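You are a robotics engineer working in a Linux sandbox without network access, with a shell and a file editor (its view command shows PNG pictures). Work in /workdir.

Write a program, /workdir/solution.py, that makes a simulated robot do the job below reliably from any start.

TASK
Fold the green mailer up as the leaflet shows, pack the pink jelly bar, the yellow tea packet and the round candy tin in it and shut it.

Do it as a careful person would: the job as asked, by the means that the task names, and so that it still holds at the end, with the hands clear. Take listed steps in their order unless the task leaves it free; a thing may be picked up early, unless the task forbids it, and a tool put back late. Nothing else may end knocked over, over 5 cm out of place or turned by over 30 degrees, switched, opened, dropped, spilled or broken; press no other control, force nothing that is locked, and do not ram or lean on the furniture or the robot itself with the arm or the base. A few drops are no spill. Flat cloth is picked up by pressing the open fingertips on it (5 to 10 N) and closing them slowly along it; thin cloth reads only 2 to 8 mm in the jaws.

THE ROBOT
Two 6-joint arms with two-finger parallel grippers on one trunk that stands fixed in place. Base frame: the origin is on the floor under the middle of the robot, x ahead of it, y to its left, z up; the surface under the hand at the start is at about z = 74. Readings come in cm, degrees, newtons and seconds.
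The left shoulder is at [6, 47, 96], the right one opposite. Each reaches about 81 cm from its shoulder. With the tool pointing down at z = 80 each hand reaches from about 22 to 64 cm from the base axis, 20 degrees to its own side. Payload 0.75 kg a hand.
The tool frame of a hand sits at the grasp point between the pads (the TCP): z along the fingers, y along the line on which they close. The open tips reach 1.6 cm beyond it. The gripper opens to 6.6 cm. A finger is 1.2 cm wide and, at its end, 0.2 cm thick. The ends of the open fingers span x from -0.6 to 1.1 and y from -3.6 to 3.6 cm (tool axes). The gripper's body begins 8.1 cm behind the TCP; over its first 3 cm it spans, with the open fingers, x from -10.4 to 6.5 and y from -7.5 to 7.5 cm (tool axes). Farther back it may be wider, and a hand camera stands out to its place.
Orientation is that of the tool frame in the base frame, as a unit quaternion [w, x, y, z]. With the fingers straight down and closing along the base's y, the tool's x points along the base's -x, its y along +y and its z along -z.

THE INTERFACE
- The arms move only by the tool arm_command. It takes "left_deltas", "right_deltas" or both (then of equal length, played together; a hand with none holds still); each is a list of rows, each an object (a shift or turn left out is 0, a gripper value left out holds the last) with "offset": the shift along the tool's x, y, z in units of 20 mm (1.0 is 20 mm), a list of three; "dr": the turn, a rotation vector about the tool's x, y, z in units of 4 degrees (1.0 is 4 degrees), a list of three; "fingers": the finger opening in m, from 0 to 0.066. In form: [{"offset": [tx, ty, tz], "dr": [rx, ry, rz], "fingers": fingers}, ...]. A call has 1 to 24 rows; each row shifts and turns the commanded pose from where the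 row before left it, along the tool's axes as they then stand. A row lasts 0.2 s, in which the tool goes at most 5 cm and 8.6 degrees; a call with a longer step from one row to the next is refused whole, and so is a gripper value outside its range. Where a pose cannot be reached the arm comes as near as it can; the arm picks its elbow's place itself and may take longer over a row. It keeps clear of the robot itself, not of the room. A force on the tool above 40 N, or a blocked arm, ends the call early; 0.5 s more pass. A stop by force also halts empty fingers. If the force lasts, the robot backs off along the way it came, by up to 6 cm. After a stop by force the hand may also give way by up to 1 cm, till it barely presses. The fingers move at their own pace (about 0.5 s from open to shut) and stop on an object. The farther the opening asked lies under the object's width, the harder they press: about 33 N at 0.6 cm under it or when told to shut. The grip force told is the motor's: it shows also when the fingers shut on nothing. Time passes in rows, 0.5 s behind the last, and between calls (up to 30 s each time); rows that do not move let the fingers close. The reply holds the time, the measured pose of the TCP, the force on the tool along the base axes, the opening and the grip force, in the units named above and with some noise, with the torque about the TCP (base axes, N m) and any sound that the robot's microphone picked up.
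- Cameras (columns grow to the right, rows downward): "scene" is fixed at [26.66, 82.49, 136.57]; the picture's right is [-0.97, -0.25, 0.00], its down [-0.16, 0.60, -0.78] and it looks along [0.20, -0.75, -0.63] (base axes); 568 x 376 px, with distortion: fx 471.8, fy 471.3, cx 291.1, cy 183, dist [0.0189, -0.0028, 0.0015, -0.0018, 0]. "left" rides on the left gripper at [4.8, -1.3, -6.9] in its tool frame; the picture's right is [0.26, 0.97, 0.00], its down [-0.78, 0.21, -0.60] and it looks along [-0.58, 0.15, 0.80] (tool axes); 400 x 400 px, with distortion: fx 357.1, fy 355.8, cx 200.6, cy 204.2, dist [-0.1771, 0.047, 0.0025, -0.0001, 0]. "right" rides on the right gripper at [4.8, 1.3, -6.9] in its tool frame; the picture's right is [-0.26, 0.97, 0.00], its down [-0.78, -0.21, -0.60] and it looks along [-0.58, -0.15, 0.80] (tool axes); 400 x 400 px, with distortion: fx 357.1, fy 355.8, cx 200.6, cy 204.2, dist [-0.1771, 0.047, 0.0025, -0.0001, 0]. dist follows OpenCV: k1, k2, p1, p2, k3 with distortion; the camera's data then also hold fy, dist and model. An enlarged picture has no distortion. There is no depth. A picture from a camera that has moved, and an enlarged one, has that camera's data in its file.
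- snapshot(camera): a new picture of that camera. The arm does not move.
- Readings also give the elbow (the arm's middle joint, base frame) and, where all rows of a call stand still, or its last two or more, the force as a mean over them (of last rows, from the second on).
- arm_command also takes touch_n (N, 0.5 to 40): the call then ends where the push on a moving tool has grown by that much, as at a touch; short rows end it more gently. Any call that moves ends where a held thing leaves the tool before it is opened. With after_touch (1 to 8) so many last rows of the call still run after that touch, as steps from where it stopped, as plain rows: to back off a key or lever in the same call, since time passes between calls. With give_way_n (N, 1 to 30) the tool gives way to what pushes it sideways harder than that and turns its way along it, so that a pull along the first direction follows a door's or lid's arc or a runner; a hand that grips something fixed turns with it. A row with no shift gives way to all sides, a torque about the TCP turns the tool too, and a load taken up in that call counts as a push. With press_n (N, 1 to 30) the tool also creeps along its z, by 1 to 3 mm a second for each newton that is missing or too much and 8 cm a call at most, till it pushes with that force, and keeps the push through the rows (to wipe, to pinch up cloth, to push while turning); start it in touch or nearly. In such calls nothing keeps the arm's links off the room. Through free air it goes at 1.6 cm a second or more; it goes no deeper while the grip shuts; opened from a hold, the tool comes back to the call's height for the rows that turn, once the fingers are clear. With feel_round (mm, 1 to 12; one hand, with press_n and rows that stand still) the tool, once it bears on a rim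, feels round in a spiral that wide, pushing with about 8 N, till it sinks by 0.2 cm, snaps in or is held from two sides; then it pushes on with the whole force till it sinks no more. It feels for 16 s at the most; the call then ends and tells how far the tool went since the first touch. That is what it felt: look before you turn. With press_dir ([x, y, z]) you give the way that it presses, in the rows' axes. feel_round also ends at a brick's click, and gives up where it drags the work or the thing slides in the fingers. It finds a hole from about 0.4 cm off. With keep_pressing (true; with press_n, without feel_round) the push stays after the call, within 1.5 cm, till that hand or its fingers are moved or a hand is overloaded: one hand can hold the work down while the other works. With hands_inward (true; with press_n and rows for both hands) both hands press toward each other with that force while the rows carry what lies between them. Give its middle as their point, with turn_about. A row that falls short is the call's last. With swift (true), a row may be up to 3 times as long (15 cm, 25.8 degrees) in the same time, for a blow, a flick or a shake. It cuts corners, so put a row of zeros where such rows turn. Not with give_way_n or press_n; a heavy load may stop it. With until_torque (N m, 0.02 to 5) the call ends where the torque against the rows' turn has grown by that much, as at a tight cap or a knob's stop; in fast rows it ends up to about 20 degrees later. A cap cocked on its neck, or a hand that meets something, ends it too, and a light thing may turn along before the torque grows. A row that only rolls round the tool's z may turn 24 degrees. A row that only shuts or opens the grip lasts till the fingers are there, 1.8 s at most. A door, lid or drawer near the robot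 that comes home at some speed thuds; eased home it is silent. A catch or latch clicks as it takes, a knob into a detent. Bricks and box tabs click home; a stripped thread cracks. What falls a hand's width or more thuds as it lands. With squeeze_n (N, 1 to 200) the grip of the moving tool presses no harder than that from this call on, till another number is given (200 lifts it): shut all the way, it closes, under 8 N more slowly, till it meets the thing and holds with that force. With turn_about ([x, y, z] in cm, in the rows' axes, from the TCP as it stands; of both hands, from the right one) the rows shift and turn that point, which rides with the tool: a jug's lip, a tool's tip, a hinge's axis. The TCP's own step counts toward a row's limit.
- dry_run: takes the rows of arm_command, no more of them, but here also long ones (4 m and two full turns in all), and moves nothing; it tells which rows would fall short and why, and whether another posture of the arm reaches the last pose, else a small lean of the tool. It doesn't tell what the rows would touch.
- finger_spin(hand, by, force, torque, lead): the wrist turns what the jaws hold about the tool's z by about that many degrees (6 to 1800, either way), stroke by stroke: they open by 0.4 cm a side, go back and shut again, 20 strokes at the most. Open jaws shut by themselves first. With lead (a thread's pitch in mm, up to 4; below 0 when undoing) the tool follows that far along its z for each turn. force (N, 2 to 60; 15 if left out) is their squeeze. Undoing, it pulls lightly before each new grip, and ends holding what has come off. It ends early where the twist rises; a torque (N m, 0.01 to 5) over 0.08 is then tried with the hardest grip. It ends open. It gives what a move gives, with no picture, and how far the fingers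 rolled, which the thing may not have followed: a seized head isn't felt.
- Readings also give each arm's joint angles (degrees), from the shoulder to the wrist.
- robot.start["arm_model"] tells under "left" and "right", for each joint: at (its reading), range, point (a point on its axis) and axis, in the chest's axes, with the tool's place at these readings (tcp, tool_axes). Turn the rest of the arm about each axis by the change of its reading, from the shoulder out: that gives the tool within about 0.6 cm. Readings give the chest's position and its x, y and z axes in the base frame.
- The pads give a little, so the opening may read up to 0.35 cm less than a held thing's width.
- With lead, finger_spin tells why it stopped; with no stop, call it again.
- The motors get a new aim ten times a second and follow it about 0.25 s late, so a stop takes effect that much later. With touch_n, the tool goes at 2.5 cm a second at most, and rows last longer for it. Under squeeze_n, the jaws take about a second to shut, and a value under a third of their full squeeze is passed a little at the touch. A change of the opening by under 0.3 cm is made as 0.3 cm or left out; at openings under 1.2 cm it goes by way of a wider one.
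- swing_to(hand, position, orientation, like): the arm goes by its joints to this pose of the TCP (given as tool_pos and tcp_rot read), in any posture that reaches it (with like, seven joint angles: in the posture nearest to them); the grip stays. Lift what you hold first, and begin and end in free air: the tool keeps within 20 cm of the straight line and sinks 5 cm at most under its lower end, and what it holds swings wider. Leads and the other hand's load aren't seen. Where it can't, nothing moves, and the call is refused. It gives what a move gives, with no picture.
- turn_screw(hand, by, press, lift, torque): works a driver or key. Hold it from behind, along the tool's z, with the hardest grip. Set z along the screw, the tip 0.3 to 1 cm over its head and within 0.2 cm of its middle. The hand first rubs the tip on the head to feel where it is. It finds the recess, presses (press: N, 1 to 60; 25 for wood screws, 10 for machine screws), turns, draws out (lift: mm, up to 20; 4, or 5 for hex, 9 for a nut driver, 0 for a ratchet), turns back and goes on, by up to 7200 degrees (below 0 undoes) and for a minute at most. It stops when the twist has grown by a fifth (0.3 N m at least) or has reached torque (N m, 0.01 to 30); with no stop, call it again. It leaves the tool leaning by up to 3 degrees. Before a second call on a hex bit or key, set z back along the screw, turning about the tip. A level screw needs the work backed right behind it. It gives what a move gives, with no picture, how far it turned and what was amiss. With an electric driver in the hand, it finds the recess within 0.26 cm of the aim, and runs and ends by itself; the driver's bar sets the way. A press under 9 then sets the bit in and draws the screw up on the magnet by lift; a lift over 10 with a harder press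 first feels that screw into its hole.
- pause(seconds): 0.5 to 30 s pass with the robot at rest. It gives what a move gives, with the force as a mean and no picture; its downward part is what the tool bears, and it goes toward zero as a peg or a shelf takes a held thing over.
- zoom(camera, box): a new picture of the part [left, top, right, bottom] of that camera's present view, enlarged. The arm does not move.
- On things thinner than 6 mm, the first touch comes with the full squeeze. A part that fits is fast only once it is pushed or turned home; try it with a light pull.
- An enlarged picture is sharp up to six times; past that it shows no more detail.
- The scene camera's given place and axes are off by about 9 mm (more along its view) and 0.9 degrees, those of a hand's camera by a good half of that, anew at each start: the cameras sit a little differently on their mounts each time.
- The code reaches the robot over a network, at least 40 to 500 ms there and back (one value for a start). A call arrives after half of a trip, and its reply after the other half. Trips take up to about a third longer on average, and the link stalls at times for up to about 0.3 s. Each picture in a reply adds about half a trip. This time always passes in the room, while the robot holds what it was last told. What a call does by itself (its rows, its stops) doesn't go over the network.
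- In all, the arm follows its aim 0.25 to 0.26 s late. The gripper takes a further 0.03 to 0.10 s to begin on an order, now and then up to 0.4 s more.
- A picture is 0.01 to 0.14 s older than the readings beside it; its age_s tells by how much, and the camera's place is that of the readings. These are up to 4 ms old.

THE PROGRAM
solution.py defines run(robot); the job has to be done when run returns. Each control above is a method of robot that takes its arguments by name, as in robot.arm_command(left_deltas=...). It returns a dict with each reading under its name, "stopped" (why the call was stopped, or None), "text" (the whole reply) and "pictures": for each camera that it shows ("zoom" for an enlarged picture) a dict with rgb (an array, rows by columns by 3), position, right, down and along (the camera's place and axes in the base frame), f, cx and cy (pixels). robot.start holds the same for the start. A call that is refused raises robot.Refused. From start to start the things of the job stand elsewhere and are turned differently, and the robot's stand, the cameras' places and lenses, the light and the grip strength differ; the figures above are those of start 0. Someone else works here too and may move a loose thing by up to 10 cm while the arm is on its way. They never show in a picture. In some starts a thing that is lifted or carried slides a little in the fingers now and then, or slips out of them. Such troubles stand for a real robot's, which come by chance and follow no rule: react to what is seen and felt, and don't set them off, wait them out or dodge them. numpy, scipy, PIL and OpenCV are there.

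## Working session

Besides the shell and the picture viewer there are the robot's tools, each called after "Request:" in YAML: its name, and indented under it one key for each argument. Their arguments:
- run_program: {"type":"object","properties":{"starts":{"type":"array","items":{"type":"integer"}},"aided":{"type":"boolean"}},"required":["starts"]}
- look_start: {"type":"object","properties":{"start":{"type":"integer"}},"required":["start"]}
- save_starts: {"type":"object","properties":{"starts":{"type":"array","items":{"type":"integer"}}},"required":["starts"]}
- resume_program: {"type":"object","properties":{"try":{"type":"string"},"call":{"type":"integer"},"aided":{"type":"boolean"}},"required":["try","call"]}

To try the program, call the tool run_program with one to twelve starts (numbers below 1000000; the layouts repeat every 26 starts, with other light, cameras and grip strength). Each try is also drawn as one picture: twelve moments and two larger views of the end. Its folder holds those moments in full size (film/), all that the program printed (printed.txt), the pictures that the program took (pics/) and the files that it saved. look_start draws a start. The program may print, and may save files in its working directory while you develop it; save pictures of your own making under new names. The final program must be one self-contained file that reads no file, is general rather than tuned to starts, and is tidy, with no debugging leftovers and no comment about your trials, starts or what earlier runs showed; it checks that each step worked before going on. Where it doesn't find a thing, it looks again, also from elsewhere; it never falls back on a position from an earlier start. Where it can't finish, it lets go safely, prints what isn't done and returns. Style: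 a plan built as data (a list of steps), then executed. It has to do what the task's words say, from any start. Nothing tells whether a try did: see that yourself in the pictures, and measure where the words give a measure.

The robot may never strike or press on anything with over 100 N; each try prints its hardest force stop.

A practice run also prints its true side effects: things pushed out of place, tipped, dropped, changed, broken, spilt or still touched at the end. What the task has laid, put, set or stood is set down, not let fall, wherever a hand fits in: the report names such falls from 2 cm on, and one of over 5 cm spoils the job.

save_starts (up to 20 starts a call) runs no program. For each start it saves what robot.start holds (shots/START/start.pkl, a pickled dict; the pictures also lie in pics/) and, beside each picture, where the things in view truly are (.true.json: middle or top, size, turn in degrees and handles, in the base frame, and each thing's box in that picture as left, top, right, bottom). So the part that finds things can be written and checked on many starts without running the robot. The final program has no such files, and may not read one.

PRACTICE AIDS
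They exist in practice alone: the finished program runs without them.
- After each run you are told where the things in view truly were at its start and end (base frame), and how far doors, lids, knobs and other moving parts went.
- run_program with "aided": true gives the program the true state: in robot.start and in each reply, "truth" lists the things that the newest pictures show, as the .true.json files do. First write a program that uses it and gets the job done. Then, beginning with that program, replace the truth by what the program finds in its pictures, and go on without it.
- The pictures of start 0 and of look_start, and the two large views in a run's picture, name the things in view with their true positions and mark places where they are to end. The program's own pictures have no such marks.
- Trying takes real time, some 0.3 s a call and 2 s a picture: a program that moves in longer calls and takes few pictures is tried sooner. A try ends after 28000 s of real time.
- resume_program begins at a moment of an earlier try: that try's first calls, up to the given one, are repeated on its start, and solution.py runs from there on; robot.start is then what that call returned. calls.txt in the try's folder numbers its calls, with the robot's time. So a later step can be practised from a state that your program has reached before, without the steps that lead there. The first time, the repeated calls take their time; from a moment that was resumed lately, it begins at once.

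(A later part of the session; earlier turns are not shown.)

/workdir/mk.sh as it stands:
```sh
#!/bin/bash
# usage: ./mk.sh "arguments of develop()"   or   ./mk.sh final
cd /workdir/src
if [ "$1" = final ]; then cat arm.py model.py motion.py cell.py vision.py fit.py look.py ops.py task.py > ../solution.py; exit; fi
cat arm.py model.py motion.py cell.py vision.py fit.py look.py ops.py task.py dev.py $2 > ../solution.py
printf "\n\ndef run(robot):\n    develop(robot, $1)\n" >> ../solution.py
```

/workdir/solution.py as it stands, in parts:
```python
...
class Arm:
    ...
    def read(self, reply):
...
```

```bash
cd /workdir && cat src/vision.py src/fit.py
```

```text
class View:
    """A picture without lens distortion, with the camera's stated pose and a map of the green card."""

    def __init__(self, picture):
        rgb = np.ascontiguousarray(picture["rgb"])
        self.K = np.array([[picture["f"], 0, picture["cx"]], [0, picture.get("fy", picture["f"]), picture["cy"]], [0, 0, 1]])
        if "dist" in picture:
            rgb = cv2.undistort(rgb, self.K, np.array(picture["dist"], float))
        self.rgb = rgb
        self.height, self.width = rgb.shape[:2]
        u, _, vt = np.linalg.svd(np.array([picture["right"], picture["down"], picture["along"]], float).T)
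        self.stated = frame(u @ vt, picture["position"])
        self.pose = self.stated.copy()
        self.hidden = rgb.max(axis=2) == 0
        self.cast = np.ones(3)
        r, g, b = cv2.GaussianBlur(rgb.astype(np.float32), (0, 0), 0.7).transpose(2, 0, 1)
        excess = np.minimum(g - r, g - (r + b) / 2)
        self.green = (excess > 0.12 * g + 2.5) & (g - b > 0.04 * g)
        core = cv2.erode(self.green.astype(np.uint8), np.ones((3, 3))).astype(np.float32)
        level = cv2.GaussianBlur(excess * core, (0, 0), 3) / (cv2.GaussianBlur(core, (0, 0), 3) + 1e-4)
        self.soft = np.where(level > 4, np.clip(excess / np.maximum(level, 4), 0, 1), 0).astype(np.float32)
        self.dark = cv2.morphologyEx(((g < 80) & ~self.green).astype(np.uint8), cv2.MORPH_OPEN, np.ones((13, 13))) > 0

    def evidence(self):
        """For each pixel: 1 for green card, -1 for anything else, 0 where the robot may hide it."""
        return np.where(self.hidden | self.dark, 0, 2 * self.soft - 1).astype(np.float32)

    def find_cast(self):
        """The colour that the grey table has in this picture."""
        rgb = self.rgb + 1.0
        grey = ~(self.hidden | self.dark | self.green) & (rgb.min(axis=2) > 0.75 * rgb.max(axis=2)) & (rgb.max(axis=2) < 245)
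        return unit(np.median(rgb[grey], axis=0) if grey.sum() > 2000 else np.ones(3))

    def tint(self):
        """Red, green and blue of each pixel, without its brightness and the camera's cast."""
        rgb = (cv2.GaussianBlur(self.rgb.astype(np.float32), (0, 0), 0.7) + 1) / self.cast
        return (rgb / rgb.max(axis=2, keepdims=True)).transpose(2, 0, 1)

    def project(self, points, pose=None):
        local = apply(inverse(self.pose if pose is None else pose), points)
        return local[..., :2] / np.maximum(local[..., 2:], 0.5) * np.diag(self.K)[:2] + self.K[:2, 2]

    def rays(self, pixels):
        flat = (np.asarray(pixels, float) - self.K[:2, 2]) / np.diag(self.K)[:2]
        return np.concatenate([flat, np.ones_like(flat[..., :1])], axis=-1) @ self.pose[:3, :3].T

    def on_level(self, pixels, z):
        rays = self.rays(pixels)
        return self.pose[:3, 3] + rays * ((z - self.pose[2, 3]) / np.minimum(rays[..., 2:], -1e-3))

    def sample(self, image, pixels, outside=0):
        pixels = np.asarray(pixels, np.float32).reshape(len(pixels), -1, 2)
        return cv2.remap(image.astype(np.float32), pixels[..., 0], pixels[..., 1], cv2.INTER_LINEAR, borderValue=outside)

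    def posed(self, pose):
        view = copy(self)
        view.pose = pose
        return view

    def covered(self, hulls, margin):
        """The pixels that these convex bodies cover."""
        mask = np.zeros((self.height, self.width), np.uint8)
        for hull in hulls:
            if apply(inverse(self.pose), hull)[:, 2].min() > 3:
                cv2.fillConvexPoly(mask, cv2.convexHull(self.project(hull).astype(np.int32)), 1)
        return cv2.distanceTransform(1 - mask, cv2.DIST_L2, 3) <= margin


def outline_in(view, frames, levels):
    """For the outline's samples, at these levels (cm) in the card or, with None, on the side that is seen: their flat
    places, true places, pixels, normals in the picture, and how squarely the card's edge faces the camera there."""
    T = np.array([frames[name] for name in NAMES])[EDGE_PANEL]
    if levels is None:
        above = np.einsum("ni,ni->n", T[:, :3, 2], view.pose[:3, 3] - T[:, :3, 3]) > CARD / 2
        levels = CARD * np.where(EDGE_CUT, above, EDGE_ODD)
    flat = np.c_[EDGE_POINT, levels + np.zeros(len(T)), np.ones(len(T))]
    points = np.einsum("nij,nj->ni", T, flat)[:, :3]
    outward = np.einsum("nij,nj->ni", T[:, :3, :2], EDGE_OUT)
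    pixels, sight = view.project(points), view.pose[:3, 3] - points
    along = view.project(points + 0.1 * np.cross(T[:, :3, 2], outward)) - pixels
    normal = along[:, ::-1] * [1, -1] / (np.linalg.norm(along, axis=1, keepdims=True) + 1e-9)
    normal *= np.where(np.sum(normal * (view.project(points + 0.1 * outward) - pixels), axis=1) < 0, -1, 1)[:, None]
    return flat, points, pixels, normal, np.sum(outward * sight, axis=1) / np.linalg.norm(sight, axis=1)


def match_edges(view, frames, reach, facing_below=1.0):
    """Pairs the mailer's visible outline with green borders in the picture, up to reach pixels away.
    Gives the samples' numbers, flat places, normals in the picture, found pixels, and the numbers looked for."""
    eye = view.pose[:3, 3]
    flat, points, pixels, normal, facing = outline_in(view, frames, None)
    keep = np.flatnonzero((pixels > 4).all(axis=1) & (pixels < [view.width - 5, view.height - 5]).all(axis=1)
                          & (facing * EDGE_CUT < facing_below))
    if len(keep):
        probes = pixels[keep, None] + normal[keep, None] * np.array([-2.5, -0.7, 0.9, 2.2])[:, None]
        depth, green = (v.reshape(-1, 4) for v in cast(frames, eye, view.rays(probes).reshape(-1, 3)))
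        own = (points[keep] - eye) @ view.pose[:3, 2]
        clear = view.sample(view.hidden, probes).max(axis=1) == 0
        green = np.where(EDGE_CUT[keep, None], green, np.isfinite(depth))
        keep = keep[clear & green[:, :2].all(axis=1) & ~green[:, 2:].any(axis=1) & (np.abs(depth[:, 1] - own) < 0.5)]
    if not len(keep):
        return keep, flat[keep], normal[keep], pixels[keep], keep
    steps = np.arange(-reach - 3, reach + 3.01, 0.5)
    trail = pixels[keep, None] + normal[keep, None] * steps[:, None]
    profile = view.sample(view.soft, trail)
    blocked = view.sample(view.hidden | view.dark, trail, 1) > 0
    fall = (profile[:, :-8] + profile[:, 1:-7] - profile[:, 7:-1] - profile[:, 8:]) / 2
    fall[blocked[:, :-8] | blocked[:, 8:]] = 0
    best = np.argmax(fall * np.exp(-0.5 * (steps[4:-4] / reach) ** 2), axis=1)
    rows = np.arange(len(keep))
    window = profile[rows[:, None], best[:, None] + np.arange(9)]
    drop = np.maximum(window[:, :-1] - window[:, 1:], 0) ** 2
    offset = steps[best] + (drop @ (np.arange(8) * 0.5 + 0.25)) / (drop.sum(axis=1) + 1e-9)
    good = fall[rows, best] > 0.45
    hit = keep[good]
    return hit, flat[hit], normal[hit], pixels[hit] + normal[hit] * offset[good, None], keep


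def edge_errors(view, pose, frames, match):
    numbers, flat, normal, found = match[:4]
    T = np.array([frames[name] for name in NAMES])[EDGE_PANEL[numbers]]
    return np.sum((view.project(np.einsum("nij,nj->ni", T, flat)[:, :3], pose) - found) * normal, axis=1)


def refine(values, spread, errors, matcher, reaches):
    """Robust least squares round a prior (values, spread), matching anew for each reach.
    Gives the new values and their covariance."""
    prior, values = np.array(values, float), np.array(values, float)
    information = np.diag(1 / np.array(spread, float) ** 2) if np.ndim(spread) == 1 else np.linalg.inv(spread)
    nudge = 1e-3 * np.sqrt(np.diag(np.linalg.inv(information)))
    for reach in reaches:
        matches = matcher(values, reach)
        error = errors(values, matches)
        slope = np.array([(errors(values + np.eye(len(values))[k] * nudge[k], matches) - error) / nudge[k]
                          for k in range(len(values))]).T
        step = np.zeros(len(values))
        for scale in np.geomspace(max(reach / 2, 1.0), max(reach / 6, 0.8), 5):
            weight = 1 / (1 + ((error + slope @ step) / scale) ** 2) ** 2 / (2 * scale) ** 2
            normal = slope.T @ (slope * weight[:, None]) + information
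            step = -np.linalg.solve(normal, slope.T @ (weight * error) + information @ (values - prior))
        values = values + step
    return values, np.linalg.inv(normal)


def nudged(pose, change):
    """The pose shifted and turned (base axes) about its own origin."""
    return frame(rot(change[3:]) @ pose[:3, :3], pose[:3, 3] + change[:3])


def level_grid(centre, span, step, z=TABLE_Z + CARD):
    """Points of a level square, as rows (y) by columns (x)."""
    ticks = np.arange(-span, span + step / 2, step)
    x, y = np.meshgrid(centre[0] + ticks, centre[1] + ticks)
    return np.dstack([x, y, np.full_like(x, z)])


def find_blank(views, centre, span, headings, step=0.5):
    """The place of the flat blank that best covers the green in these views, and how much of it (cm2) is seen."""
    grid = level_grid(centre, span + 28, step)
    evidence = np.clip(sum(view.sample(view.evidence(), view.project(grid)) for view in views), -1, 1)
    local = level_grid((0, 0), 28, step)[..., :2]
    best = []
    for heading in headings:
        shape = (panel_at(local @ rz(np.radians(heading))[:2, :2]) >= 0).astype(np.float32)
        _, score, _, corner = cv2.minMaxLoc(cv2.matchTemplate(evidence, shape, cv2.TM_CCORR))
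        best.append((score * step ** 2, *(np.array(centre[:2]) - span + step * np.array(corner)), heading))
    return np.array(max(best)[1:]), max(best)[0]


def top_view(views, maps, grid):
    """The sum of one map a view over a grid of points, where the robot doesn't hide them."""
    total = np.zeros(grid.shape[:2], np.float32)
    for view, values in zip(views, maps):
        rays = grid - view.pose[:3, 3]
        free = (rays @ view.pose[:3, 2] > 10) & (grid[..., 0] + rays[..., 0] * 9.5 / rays[..., 2] > 17.5) & (grid[..., 0] > 15)
        total += free * view.sample(values * ~(view.hidden | view.dark), view.project(grid))
    return total


def survey(views, box, step=0.5):
    """From views of the table round the flat blank: the table's near edge, the leaflet's foot and the board's pose."""
    grid = level_grid((40, 0), 48, step)
    x, y = grid[..., 0], grid[..., 1]
    blank = cv2.dilate((panel_at(apply(inverse(box), grid)[..., :2]) >= 0).astype(np.uint8), np.ones((7, 7))) > 0
    warm = [np.where(r - np.minimum(g, b) > 0.18, 0.5, -0.5) for r, g, b in map(View.tint, views)]
    warm = np.clip(top_view(views, warm, grid), -1, 1)
    floor = warm * ~blank * (np.abs(y - box[1, 3]) < 16) * (x < box[0, 3])
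    table_x = x[0, np.argmax(np.cumsum(floor.sum(axis=0) + 1e-3))] + step / 2
    drawn = (top_view(views, [view.green for view in views], grid) > 0.9) & ~blank & (np.abs(y - 12) < 30)
    far = x[blank].max() - 1.5
    leaflet_x = np.min(x[(cv2.erode(drawn.astype(np.uint8), np.ones((3, 3))) > 0) & (x > far - 6)], initial=75) - 3.5
    local, found = level_grid((0, 0), 17, step), []
    for heading in range(0, 180, 3):
        outside = (np.abs(local @ rz(np.radians(heading)))[..., :2] - np.array(BOARD[:2]) / 2).max(axis=2)
        shape = np.where(outside < 0, 1, -1.5 * (outside < 2)).astype(np.float32)
        _, score, _, corner = cv2.minMaxLoc(cv2.filter2D(warm * (x > table_x), -1, shape) * (x > table_x + 5))
        found.append((score * step ** 2, x[corner[::-1]], y[corner[::-1]], heading))
    if max(found)[0] < 250:
        raise Trouble("the board is not seen")
    return table_x, max(leaflet_x, far), standing(max(found)[1:])


def find_packet(view, name, near, span, level):
    """The pose of the pink or the yellow packet that stands on this level, or None."""
    size = np.array(ITEMS[name])
    r, g, b = view.tint()
    coloured = (r - g > 0.18) & (b - g > -0.05) if name == "jelly bar" else (g - b > 0.34) & (r > 0.97) & (g > 0.72)
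    coloured = cv2.morphologyEx(coloured.astype(np.uint8), cv2.MORPH_CLOSE, np.ones((7, 7))) > 0
    evidence = np.where(view.hidden, 0, np.where(coloured, 1, view.dark - 1.0)).astype(np.float32)
    grid, local = level_grid(near, span, 0.3, level + 1.2), level_grid((0, 0), 4.8, 0.3)
    top, found = view.sample(evidence, view.project(grid)), []
    for heading in range(0, 180, 10):
        shape = (np.abs(local @ rz(np.radians(heading)))[..., :2] < size[:2] / 2).all(axis=2).astype(np.float32)
        _, score, _, corner = cv2.minMaxLoc(cv2.filter2D(top, -1, shape / shape.sum(), borderType=cv2.BORDER_CONSTANT))
        found.append((score, *grid[corner[::-1]][:2], heading))

    def pose(place):
        return frame(rz(np.radians(place[2])), (*place[:2], level))

    def misfit(place):
        outline = cv2.convexHull(np.round(8 * view.project(apply(pose(place), block(size)))).astype(np.int32))
        mask = cv2.fillConvexPoly(np.zeros(evidence.shape, np.uint8), outline, 255, cv2.LINE_AA, 3)
        return -np.vdot(mask.astype(np.float32), evidence)

    score, *place = max(found)
    if score < 0.35:
        return None
    simplex = place + np.vstack([np.zeros(3), np.diag([0.5, 0.5, 8])])
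    return pose(minimize(misfit, place, method="Nelder-Mead", options={"initial_simplex": simplex, "maxfev": 90}).x)


def find_tin(view, near, span, level, step=0.1):
    """The pose of the tin that stands on this level, known by the dark ring on its pale lid, or None."""
    grid = level_grid(near, span, step, level + ITEMS["candy tin"][2])
    pixels = view.project(grid)
    light = np.log(cv2.GaussianBlur(view.sample(view.rgb[..., 0], pixels), (0, 0), 0.7) + 5)
    pale = view.sample((view.tint().min(axis=0) > 0.8) & ~view.hidden & ~view.dark, pixels)

    def round_about(image, radius):
        return np.array([cv2.warpAffine(image, np.array([[1, 0, radius / step * np.cos(a)], [0, 1, radius / step * np.sin(a)]]),
                                        image.shape) for a in np.arange(20) * np.pi / 10])

    contrast = 0.6 * round_about(light, 1.5) + 0.4 * round_about(light, 2.08) - round_about(light, 1.82)
    lettered = cv2.blur(np.abs(light - cv2.blur(light, (7, 7))), (17, 17)) > 0.018
    score = np.sort(contrast * round_about(pale, 1.5) * round_about(pale, 2.2), axis=0)[5:11].mean(axis=0) * lettered
    _, best, _, corner = cv2.minMaxLoc(cv2.GaussianBlur(score, (0, 0), 0.7))
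    return frame(p=(*grid[corner[::-1]][:2], level)) if best > 0.03 else None


def find_item(view, name, near, span, level):
    return find_tin(view, near, span, level) if name == "candy tin" else find_packet(view, name, near, span, level)


@lru_cache(None)
def finger_outline(hand):
    """Points on the outline that the open fingers show to the hand's camera (tool frame)."""
    points = []
    for sign, upper, lower, taper, rim, flare in (
            (1, (0.76, 3.3, 1.67), (-0.26, 3.3, 1.72), -0.102, 0.11, (0.206, 0.411, -1)),
            (-1, (0.74, 3.3, 1.7), (-0.27, 3.3, 1.76), -0.214, 0.08, (0.197, 0.448, -1))):
        edges = [np.linspace(upper, lower, 7)[1:-1], lower + np.outer(np.linspace(0.3, 3.5, 8), (taper, 0, -1)),
                 np.add(upper, (0, rim, 0)) + np.outer(np.linspace(0.3, 2.2, 6), flare)]
        points.append(np.vstack(edges) * [1, sign if hand == "right" else -sign, 1])
    return np.vstack(points)


def find_fingers(views):
    """The fingers stay dark in all views of a hand's camera. Gives each pixel's distance outside them."""
    bright = cv2.GaussianBlur(np.sort([view.rgb.max(axis=2) for view in views], axis=0)[-2], (0, 0), 0.8)
    plain = np.mean([view.green for view in views], axis=0) < 0.3
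    dark = plain & (bright < cv2.threshold(bright[plain], 0, 1, cv2.THRESH_OTSU)[0])
    labels = cv2.connectedComponents(cv2.morphologyEx(dark.astype(np.uint8), cv2.MORPH_OPEN, np.ones((5, 5))))[1]
    from_hand = views[0].posed(views[0].mount)
    overlaps = [np.bincount(labels[from_hand.covered([finger], 25)], minlength=2)[1:]
                for finger in np.split(finger_outline(from_hand.hand), 2)]
    mask = np.isin(labels, [1 + np.argmax(overlap) for overlap in overlaps]).astype(np.uint8)
    distance = cv2.distanceTransform(1 - mask, cv2.DIST_L2, 5) - cv2.distanceTransform(mask, cv2.DIST_L2, 5) + mask - 0.5
    return cv2.GaussianBlur(distance.astype(float), (0, 0), 1)


def finger_errors(view, fingers, change):
    pixels = view.project(finger_outline(view.hand), view.mount @ frame(rot(change[3:]), change[:3]))
    return map_coordinates(fingers, pixels.T[::-1], order=1, cval=1.0)


MOUNT_SPREAD = np.array([0.35, 0.35, 0.9, 0.006, 0.006, 0.006])


def find_mount(view, fingers):
    """How the camera truly sits on the hand, as far as the fingers' outline tells."""
    def errors(x):
        return np.r_[finger_errors(view, fingers, x * MOUNT_SPREAD), x]

    fits = [least_squares(errors, [0, 0, along, 0, 0, 0], loss="soft_l1") for along in (-2, -1, 0, 1, 2)]
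    return min(fits, key=lambda fit: fit.cost).x * MOUNT_SPREAD


def sight_on_blank(view, place):
    """The camera's pose in the flat blank's frame and its covariance, or None where the picture doesn't tell."""
    place, seen = find_blank([view], place, 8, place[2] + np.arange(-14, 15, 2))
    start, frames = inverse(standing(place)) @ view.pose, panel_frames({})

    def matcher(change, reach):
        return match_edges(view.posed(nudged(start, change)), frames, reach)

    def errors(change, match):
        return edge_errors(view, nudged(start, change), frames, match)

    change, covariance = refine(np.zeros(6), [2, 2, 1.5, 0.06, 0.06, 0.03], errors, matcher, [20, 14, 10, 6, 4, 3, 3])
    match = matcher(change, 3)
    good = np.sum(np.abs(errors(change, match)) < 1.2)
    return (nudged(start, change), covariance) if seen > 60 and good > max(40, 0.6 * len(match[4])) else None


def camera_pose(arm, view, errors):
    """Where a hand's camera truly was, given the errors of the six joints and of its mount."""
    return arm.kin.pose(view.joints + errors[:6]) @ view.mount @ frame(rot(errors[9:]), errors[6:9])


def fit_arms(arms, sights, fingers, errors, place):
    """The errors of both arms that explain the fingers' outlines and the sights (view, pose, covariance) of
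    one blank. Gives them, the blank's place and each sight's misfit."""
    spread = np.r_[np.tile(np.r_[np.radians([1, 0.6, 0.6, 3, 2, 3]), MOUNT_SPREAD], 2), 5, 5, 10]
    play = np.diag([0.04] * 3 + [0.0012] * 3) ** 2
    whiten = [np.linalg.inv(np.linalg.cholesky(covariance + play)) for _, _, covariance in sights]
    samples = {view.hand: view for view, _, _ in sights}

    def parts(x):
        return dict(zip(HANDS, (x * spread)[:24].reshape(2, 12))), place + (x * spread)[24:]

    def misfits(x):
        errors, place = parts(x)
        cameras = inverse(standing(place)) @ [camera_pose(arms[view.hand], view, errors[view.hand]) for view, _, _ in sights]
        return np.array([scale @ np.r_[camera[:3, 3] - pose[:3, 3], cv2.Rodrigues(camera[:3, :3] @ pose[:3, :3].T)[0][:, 0]]
                         for camera, (_, pose, _), scale in zip(cameras, sights, whiten)])

    def residuals(x):
        outlines = [finger_errors(view, fingers[hand], parts(x)[0][hand][6:]) / 2 for hand, view in samples.items()]
        return np.concatenate([misfits(x).ravel(), *outlines, x])

    x = least_squares(residuals, np.r_[errors["left"], errors["right"], 0, 0, 0] / spread, loss="soft_l1", f_scale=2, max_nfev=15).x
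    return *parts(x), np.sqrt(np.mean(misfits(x) ** 2, axis=1))


def aimed(hand, target, bearing, elevation, distance, spin=0):
    """The tool's pose from which its camera sees a point between the fingertips, looking along this bearing."""
    eye = np.array([4.8, -1.3 if hand == "left" else 1.3, -6.9])
    gaze = unit(TIP - eye)
    x, y, z = tool_axes(0) @ gaze
    R = (rz(np.radians(bearing)) @ ry(np.radians(elevation)) @ rx(np.radians(spin)) @ ry(np.arcsin(z))
         @ rz(-np.arctan2(y, x)) @ tool_axes(0))
    return frame(R, target - R @ (eye + distance * gaze))


# The mailer's state: its place (x, y, heading), its tilt about its own x and y, and its folds.
FOLDS = {name: 5 + k for k, name in enumerate(NAMES[1:])}
# For each kind of panel: the least and the greatest fold, and how much it may have changed unnoticed.
FOLD_RANGES = {"front": (-3, 120, 8), "back": (-3, 160, 5), "lid": (-50, 100, 6), "flap": (-10, 130, 5), "ear": (-60, 125, 8),
               "wing": (-20, 130, 6), "outer": (-3, 100, 3), "top": (-3, 100, 3), "inner": (-3, 125, 3)}


def fold_range(name):
    return FOLD_RANGES[name.split()[-1]]


def state_frames(state):
    tilt = frame(rot(np.radians([state[3], state[4], 0])))
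    return panel_frames({name: state[k] for name, k in FOLDS.items()}, standing(state[:3]) @ tilt)


def carried_by(name):
    """The numbers of a panel and of all that hang on it."""
    return [NAMES.index(name)] + sum((carried_by(child) for child in NAMES if PANELS[child][0] == name), [])


class Sight:
    """What one view tells of the mailer: where there is card, and where its brown cut edges run."""

    def __init__(self, view, excused, leaflet_x):
        self.view = view
        self.plain = view.on_level(np.dstack(np.indices(excused.shape)[::-1]), TABLE_Z)[..., 0] < leaflet_x
        unsure = excused | view.dark | (cv2.blur(view.rgb, (3, 3)).max(axis=2) < 28)
        view.dark = view.dark | unsure & ~view.green
        green = cv2.morphologyEx(view.soft, cv2.MORPH_CLOSE, np.ones((5, 5)))
        r, g, _ = (cv2.GaussianBlur(view.rgb.astype(np.float32), (0, 0), 0.7) / view.cast / np.sqrt(3)).transpose(2, 0, 1)
        ridge = cv2.morphologyEx((r - g) / (r + g + 20), cv2.MORPH_TOPHAT, np.ones((7, 7)))
        cuts = np.clip(ridge / (0.05 + 0.07 * green) - 0.3, 0, 1.3) * (r > 0.8 * g) * ~(view.hidden | view.dark)
        self.cuts = cv2.GaussianBlur(cuts.astype(np.float32), (0, 0), 1)
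        self.cut_evidence = ((self.cuts - 0.2) * ~(view.hidden | view.dark)).astype(np.float32)
        card = 2 * np.maximum(green, np.minimum(1.5 * self.cuts, 1)) - 1
        self.card = np.where(view.hidden, 0, np.where(unsure, np.maximum(card, 0), card)).astype(np.float32)

    def silhouette(self, T):
        pixels = self.view.project(np.einsum("nij,nj->ni", T[CORNER_PANEL], CORNERS)[:, :3])
        pixels = np.clip(8 * pixels + 0.5, -30000, 30000).astype(np.int32)
        mask = np.zeros(self.card.shape, np.uint8)
        for k in range(len(NAMES)):
            cv2.fillPoly(mask, [pixels[CORNER_PANEL == k]], 1, cv2.LINE_8, 3)
        return mask

    def score(self, frames, panels=()):
        """How much card (cm2) the panels cover, and how well the cut edges of the given ones lie on brown lines."""
        view, T = self.view, np.array([frames[name] for name in NAMES])
        mask, eye = self.silhouette(T), view.pose[:3, 3]
        score = cv2.mean(self.card, mask)[0] * cv2.countNonZero(mask) / 80
        own = np.flatnonzero(EDGE_CUT & np.isin(EDGE_PANEL, panels))
        if len(own):
            T = T[EDGE_PANEL[own]]
            points = np.einsum("nij,nj->ni", T[:, :3, :2], EDGE_POINT[own]) + T[:, :3, 3] + T[:, :3, 2] * CARD / 2
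            rays = points - eye
            facing = -np.einsum("nij,nj,ni->n", T[:, :3, :2], EDGE_OUT[own], rays) / np.linalg.norm(rays, axis=1)
            shown = np.clip(2 * facing, 0, 1) * (cast(frames, eye, rays)[0] > 0.985)
            score += 0.6 * shown @ view.sample(self.cut_evidence, view.project(points))[:, 0]
        return score

    def match(self, pose, frames, reach):
        """Pairs the cut edges that face the camera with brown lines, and the rest of the outline with green borders."""
        view = self.view.posed(pose)
        flat, points, pixels, normal, facing = outline_in(view, frames, CARD / 2)
        keep = np.flatnonzero(EDGE_CUT & (facing > 0.3))
        keep = keep[cast(frames, pose[:3, 3], points[keep] - pose[:3, 3])[0] > 0.985]
        matches = [match_edges(view, frames, reach, 0.3)]
        if len(keep):
            steps = np.arange(-reach - 1.5, reach + 1.51, 0.5)
            profile = view.sample(self.cuts, pixels[keep, None] + normal[keep, None] * steps[:, None])
            best = np.argmax(profile[:, 3:-3] * np.exp(-0.5 * (steps[3:-3] / reach) ** 2), axis=1)
            window = profile[np.arange(len(keep))[:, None], best[:, None] + np.arange(7)]
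            offset = steps[best] + window ** 3 @ np.arange(7) / 2 / (np.sum(window ** 3, axis=1) + 1e-9)
            hit, offset = keep[window[:, 3] > 0.2], offset[window[:, 3] > 0.2]
            matches.append((hit, flat[hit], normal[hit], pixels[hit] + normal[hit] * offset[:, None]))
        return [np.concatenate(parts) for parts in zip(*matches)]

    def misfit(self, frames):
        """The area (cm2) of card that the model misses or has too much."""
        mask = self.silhouette(np.array([frames[name] for name in NAMES]))
        labels = cv2.connectedComponents((self.card > 0.3).astype(np.uint8) | mask)[1]
        wrong = np.where(mask, self.card < -0.5, np.isin(labels, labels[mask > 0][::50]) & self.plain)
        return cv2.countNonZero(cv2.morphologyEx(wrong.astype(np.uint8), cv2.MORPH_OPEN, np.ones((5, 5)))) / 80


def total_score(sights, state, panels=()):
    frames = state_frames(state)
    return sum(sight.score(frames, panels) for sight in sights)


def search_place(sights, state):
    """The state moved, by a hand's width or so, to where it covers most of the card that is seen."""
    frames = panel_frames({name: state[k] for name, k in FOLDS.items()})
    points = np.vstack([apply(frames[name], points) for name, points in CARD_POINTS.items()])[::11]
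    places = state[:3] + np.array(list(product(np.arange(-12, 13, 1.5), np.arange(-12, 13, 1.5), range(-48, 49, 8))))
    points = np.einsum("pij,nj->pni", standing(places)[:, :3], np.insert(points, 3, 1, axis=1))
    rough = sum(sight.view.sample(cv2.blur(sight.card, (9, 9)), sight.view.project(points)).mean(axis=1) for sight in sights)

    def loss(place):
        return -total_score(sights, np.r_[place, state[3:]])

    places = sorted(places[np.argsort(-rough)[:240:2]], key=loss)
    simplex = np.vstack([np.zeros(3), np.diag([1.5, 1.5, 8])])
    fits = [minimize(loss, place, method="Nelder-Mead", options={"initial_simplex": place + simplex, "maxfev": 70})
            for place in places[:4]]
    return np.r_[min(fits, key=lambda fit: fit.fun).x, state[3:]]


def surprise(name, angles, likely):
    """What it costs that a fold stands at these angles, given some likely states."""
    away = np.abs(np.subtract.outer(angles, likely[:, FOLDS[name]])).min(axis=-1)
    return 0.8 * np.log1p((away / fold_range(name)[2]) ** 2)


def scan_mailer(sights, state, likely, loose, fixed):
    """Improve the place and each fold in turn by trying values."""
    def best(changes, panels=(), costs=0):
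        return state + changes[np.argmax(np.array([total_score(sights, tried, panels) for tried in state + changes]) - costs)]

    first, rest = ([name for name in FOLDS if name not in fixed and (name in loose) == case] for case in (True, False))
    axes = np.eye(len(state))
    shifts = np.vstack([0 * axes[0], axes[:3], -axes[:3]]) * np.r_[1, 1, 3, np.zeros(len(state) - 3)]
    for steps, stride in (((0.3, 0.3), 5), ((0.6, 0.3, 0.3, 0.15), 2)):
        for step in steps:
            state = best(step * shifts, costs=0.3 * shifts.any(axis=1))
        for name in first + rest + first * (stride == 5):
            k, (low, high, spread) = FOLDS[name], fold_range(name)
            changes = stride * np.arange(-40, 41)
            changes = changes[np.abs(changes) <= (10 if stride == 2 else 200 if name in loose else 6 * spread)]
            changes = changes[(changes == 0) | (state[k] + changes >= low) & (state[k] + changes <= high)]
            state = best(np.outer(changes, axes[k]), carried_by(name), surprise(name, state[k] + changes, likely))
    return state


def refine_mailer(sights, state, fixed):
    """Fit the whole state to the borders of the green, allowing each camera to be turned a little."""
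    def parts(values):
        poses = [nudged(sight.view.pose, np.r_[0, 0, 0, turn]) for sight, turn in zip(sights, values[len(state):].reshape(-1, 3))]
        return zip(sights, poses), state_frames(values[:len(state)])

    def matcher(values, reach):
        cameras, frames = parts(values)
        return [sight.match(pose, frames, reach) for sight, pose in cameras]

    def errors(values, matches):
        cameras, frames = parts(values)
        return np.concatenate([edge_errors(sight.view, pose, frames, match) for (sight, pose), match in zip(cameras, matches)])

    folds = [0.5 if name in fixed else 0.7 * fold_range(name)[2] for name in FOLDS]
    spread = np.r_[0.6, 0.6, 2, 0.7, 0.7, folds, [0.002] * 3 * len(sights)]
    return refine(np.r_[state, np.zeros(3 * len(sights))], spread, errors, matcher, [6, 4, 3, 3])[0][:len(state)]


def fit_mailer(sights, likely, loose, fixed):
    """The state that best explains the views, and its misfit. The search begins at each of the likely states;
    where none fits, it tries other places, and then lets every fold be loose."""
    def fit(state, loose):
        state = refine_mailer(sights, scan_mailer(sights, state, likely, loose, fixed), fixed)
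        score = total_score(sights, state, range(len(NAMES))) - sum(surprise(name, state[k], likely) for name, k in FOLDS.items())
        return score, np.mean([sight.misfit(state_frames(state)) for sight in sights]), state

    def best(fits):
        return max(fits, key=lambda fit: fit[0])

    found = best(fit(state, loose) for state in likely)
    if found[1] > 4:
        found = best([found] + [fit(search_place(sights, state), loose) for state in likely])
    if found[1] > 6:
        found = best([found, fit(search_place(sights, found[2]), FOLDS)])
    return found[2], found[1]
```

```bash
cd /workdir && python -c "import black" 2>&1; python -c "import pyflakes" 2>&1; python -c "import pycodestyle" 2>&1; python --version; for f in arm model motion cell vision fit look ops task; do awk -v f=$f 'length>120{print f":"NR": "length}' src/$f.py; done | tr '\n' ' '; echo; ./mk.sh final; python - <<'E'
import ast,re,collections
src=open('/workdir/solution.py').read()
t=ast.parse(src)
names=collections.Counter()
for n in ast.walk(t):
    if isinstance(n,ast.Name) and isinstance(n.ctx,ast.Load): names[n.id]+=1
    if isinstance(n,ast.Attribute) and isinstance(n.ctx,ast.Load): names[n.attr]+=1
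defs=[]
for n in ast.walk(t):
    if isinstance(n,(ast.FunctionDef,ast.ClassDef)): defs.append(n.name)
    if isinstance(n,(ast.Import,ast.ImportFrom)): defs+= [(a.asname or a.name) for a in n.names]
    if isinstance(n,ast.Name) and isinstance(n.ctx,ast.Store): defs.append(n.id)
    if isinstance(n,ast.Attribute) and isinstance(n.ctx,ast.Store): defs.append(n.attr)
print('unused',sorted({d for d in defs if not names[d]}))
# unused args
for n in ast.walk(t):
    if isinstance(n,ast.FunctionDef):
        used={m.id for m in ast.walk(n) if isinstance(m,ast.Name) and isinstance(m.ctx,ast.Load)}
        for a in n.args.args:
            if a.arg not in used and a.arg not in('self','_'): print('arg',n.name,a.arg)
        for m in ast.walk(n):
            if isinstance(m,ast.Name) and isinstance(m.ctx,ast.Store) and m.id not in used and m.id!='_': print('local',n.name,m.id)
top=[n.name for n in t.body if isinstance(n,(ast.FunctionDef,ast.ClassDef))]
print('dups',[k for k,v in collections.Counter(top).items() if v>1])
nodoc=[n.name for n in t.body if isinstance(n,ast.FunctionDef) and not ast.get_docstring(n)]
print('nodoc',nodoc)
for c in t.body:
    if isinstance(c,ast.ClassDef): print(c.name,[n.name for n in c.body if isinstance(n,ast.FunctionDef) and not ast.get_docstring(n)])
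print(len(src),src.count('\n'))
E
ls pics | head -30
```

```text
Traceback (most recent call last):
  File "<string>", line 1, in <module>
    import black
ModuleNotFoundError: No module named 'black'
Traceback (most recent call last):
  File "<string>", line 1, in <module>
    import pyflakes
ModuleNotFoundError: No module named 'pyflakes'
Traceback (most recent call last):
  File "<string>", line 1, in <module>
    import pycodestyle
ModuleNotFoundError: No module named 'pycodestyle'
Python 3.13.15
model:126: 121 model:132: 140 motion:55: 123 motion:94: 124 motion:161: 123 cell:58: 121 cell:130: 121 cell:201: 121 cell:214: 121 cell:249: 121 cell:262: 121 cell:290: 131 cell:307: 129 vision:8: 125 vision:33: 125 vision:55: 121 vision:176: 127 vision:241: 128 vision:278: 121 vision:334: 125 vision:335: 124 vision:342: 132 fit:6: 126 fit:33: 122 fit:100: 125 fit:121: 126 fit:141: 130 fit:150: 127 fit:162: 130 look:117: 122 ops:43: 152 ops:44: 127 ops:53: 129 ops:107: 125 ops:119: 126 ops:177: 123 ops:186: 130 ops:258: 124 ops:301: 125 ops:359: 136 ops:360: 131 task:137: 130 task:139: 122 task:235: 124 task:362: 131 task:390: 124 task:449: 128 
unused ['_', '__getitem__']
dups []
nodoc ['unit', 'rot', 'rotvec', 'rx', 'ry', 'rz', 'frame', 'inverse', 'apply', 'blend', 'mirrored', 'panel_at', 'cuboid', 'block', 'hull_planes', 'card_points', 'off_body', 'key', 'moved', 'mirror', 'key_pose', 'between', 'side_of', 'other', 'edge_errors', 'find_item', 'finger_errors', 'fold_range', 'state_frames', 'total_score', 'cos', 'sin', 'to', 'along', 'lift_off', 'crease_front', 'grip_key', 'drawn_back', 'grip_anew', 'let_go', 'lid_key', 'under_lid', 'raise_back', 'lay_back', 'back_key', 'ease_back', 'fold_ear', 'fold_wing', 'bend_wing', 'rock', 'astride', 'raise_strip', 'curl_strip', 'roll_strip',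 'close_strip', 'seat_tab', 'lower_strip', 'leave_strip', 'open_lid', 'on_flap', 'fold_flap', 'tip_lid', 'lower_lid', 'press_lid', 'item_key', 'ears', 'started', 'run']
Kinematics ['__init__', 'joints', 'pose']
Trouble []
Stopped []
Arm ['__init__', 'read', 'true', 'solve', 'row']
Arms ['__init__', '__getitem__', 'take']
Cell ['__init__', 'arm_points', 'card_points', 'obstacles', 'clearance', 'reach', 'travel', 'park', 'play', 'card_room', 'place']
View ['__init__', 'project', 'rays', 'on_level', 'sample', 'posed']
Sight ['__init__', 'silhouette']
Lookout ['__init__', 'placed', 'learn', 'views_of_mailer']
Packer ['__init__', 'press', 'lift', 'taking', 'take', 'check_grip', 'release', 'set_front', 'explore', 'start_front', 'crease_front', 'raise_back', 'crease_back', 'fold_ears', 'roll_side', 'open_lid', 'fold_flap', 'bend_wing', 'fold_wing', 'shut_lid', 'check_held', 'carry_in', 'inside', 'seen_inside', 'pack', 'let_all_go']
117255 2366
```

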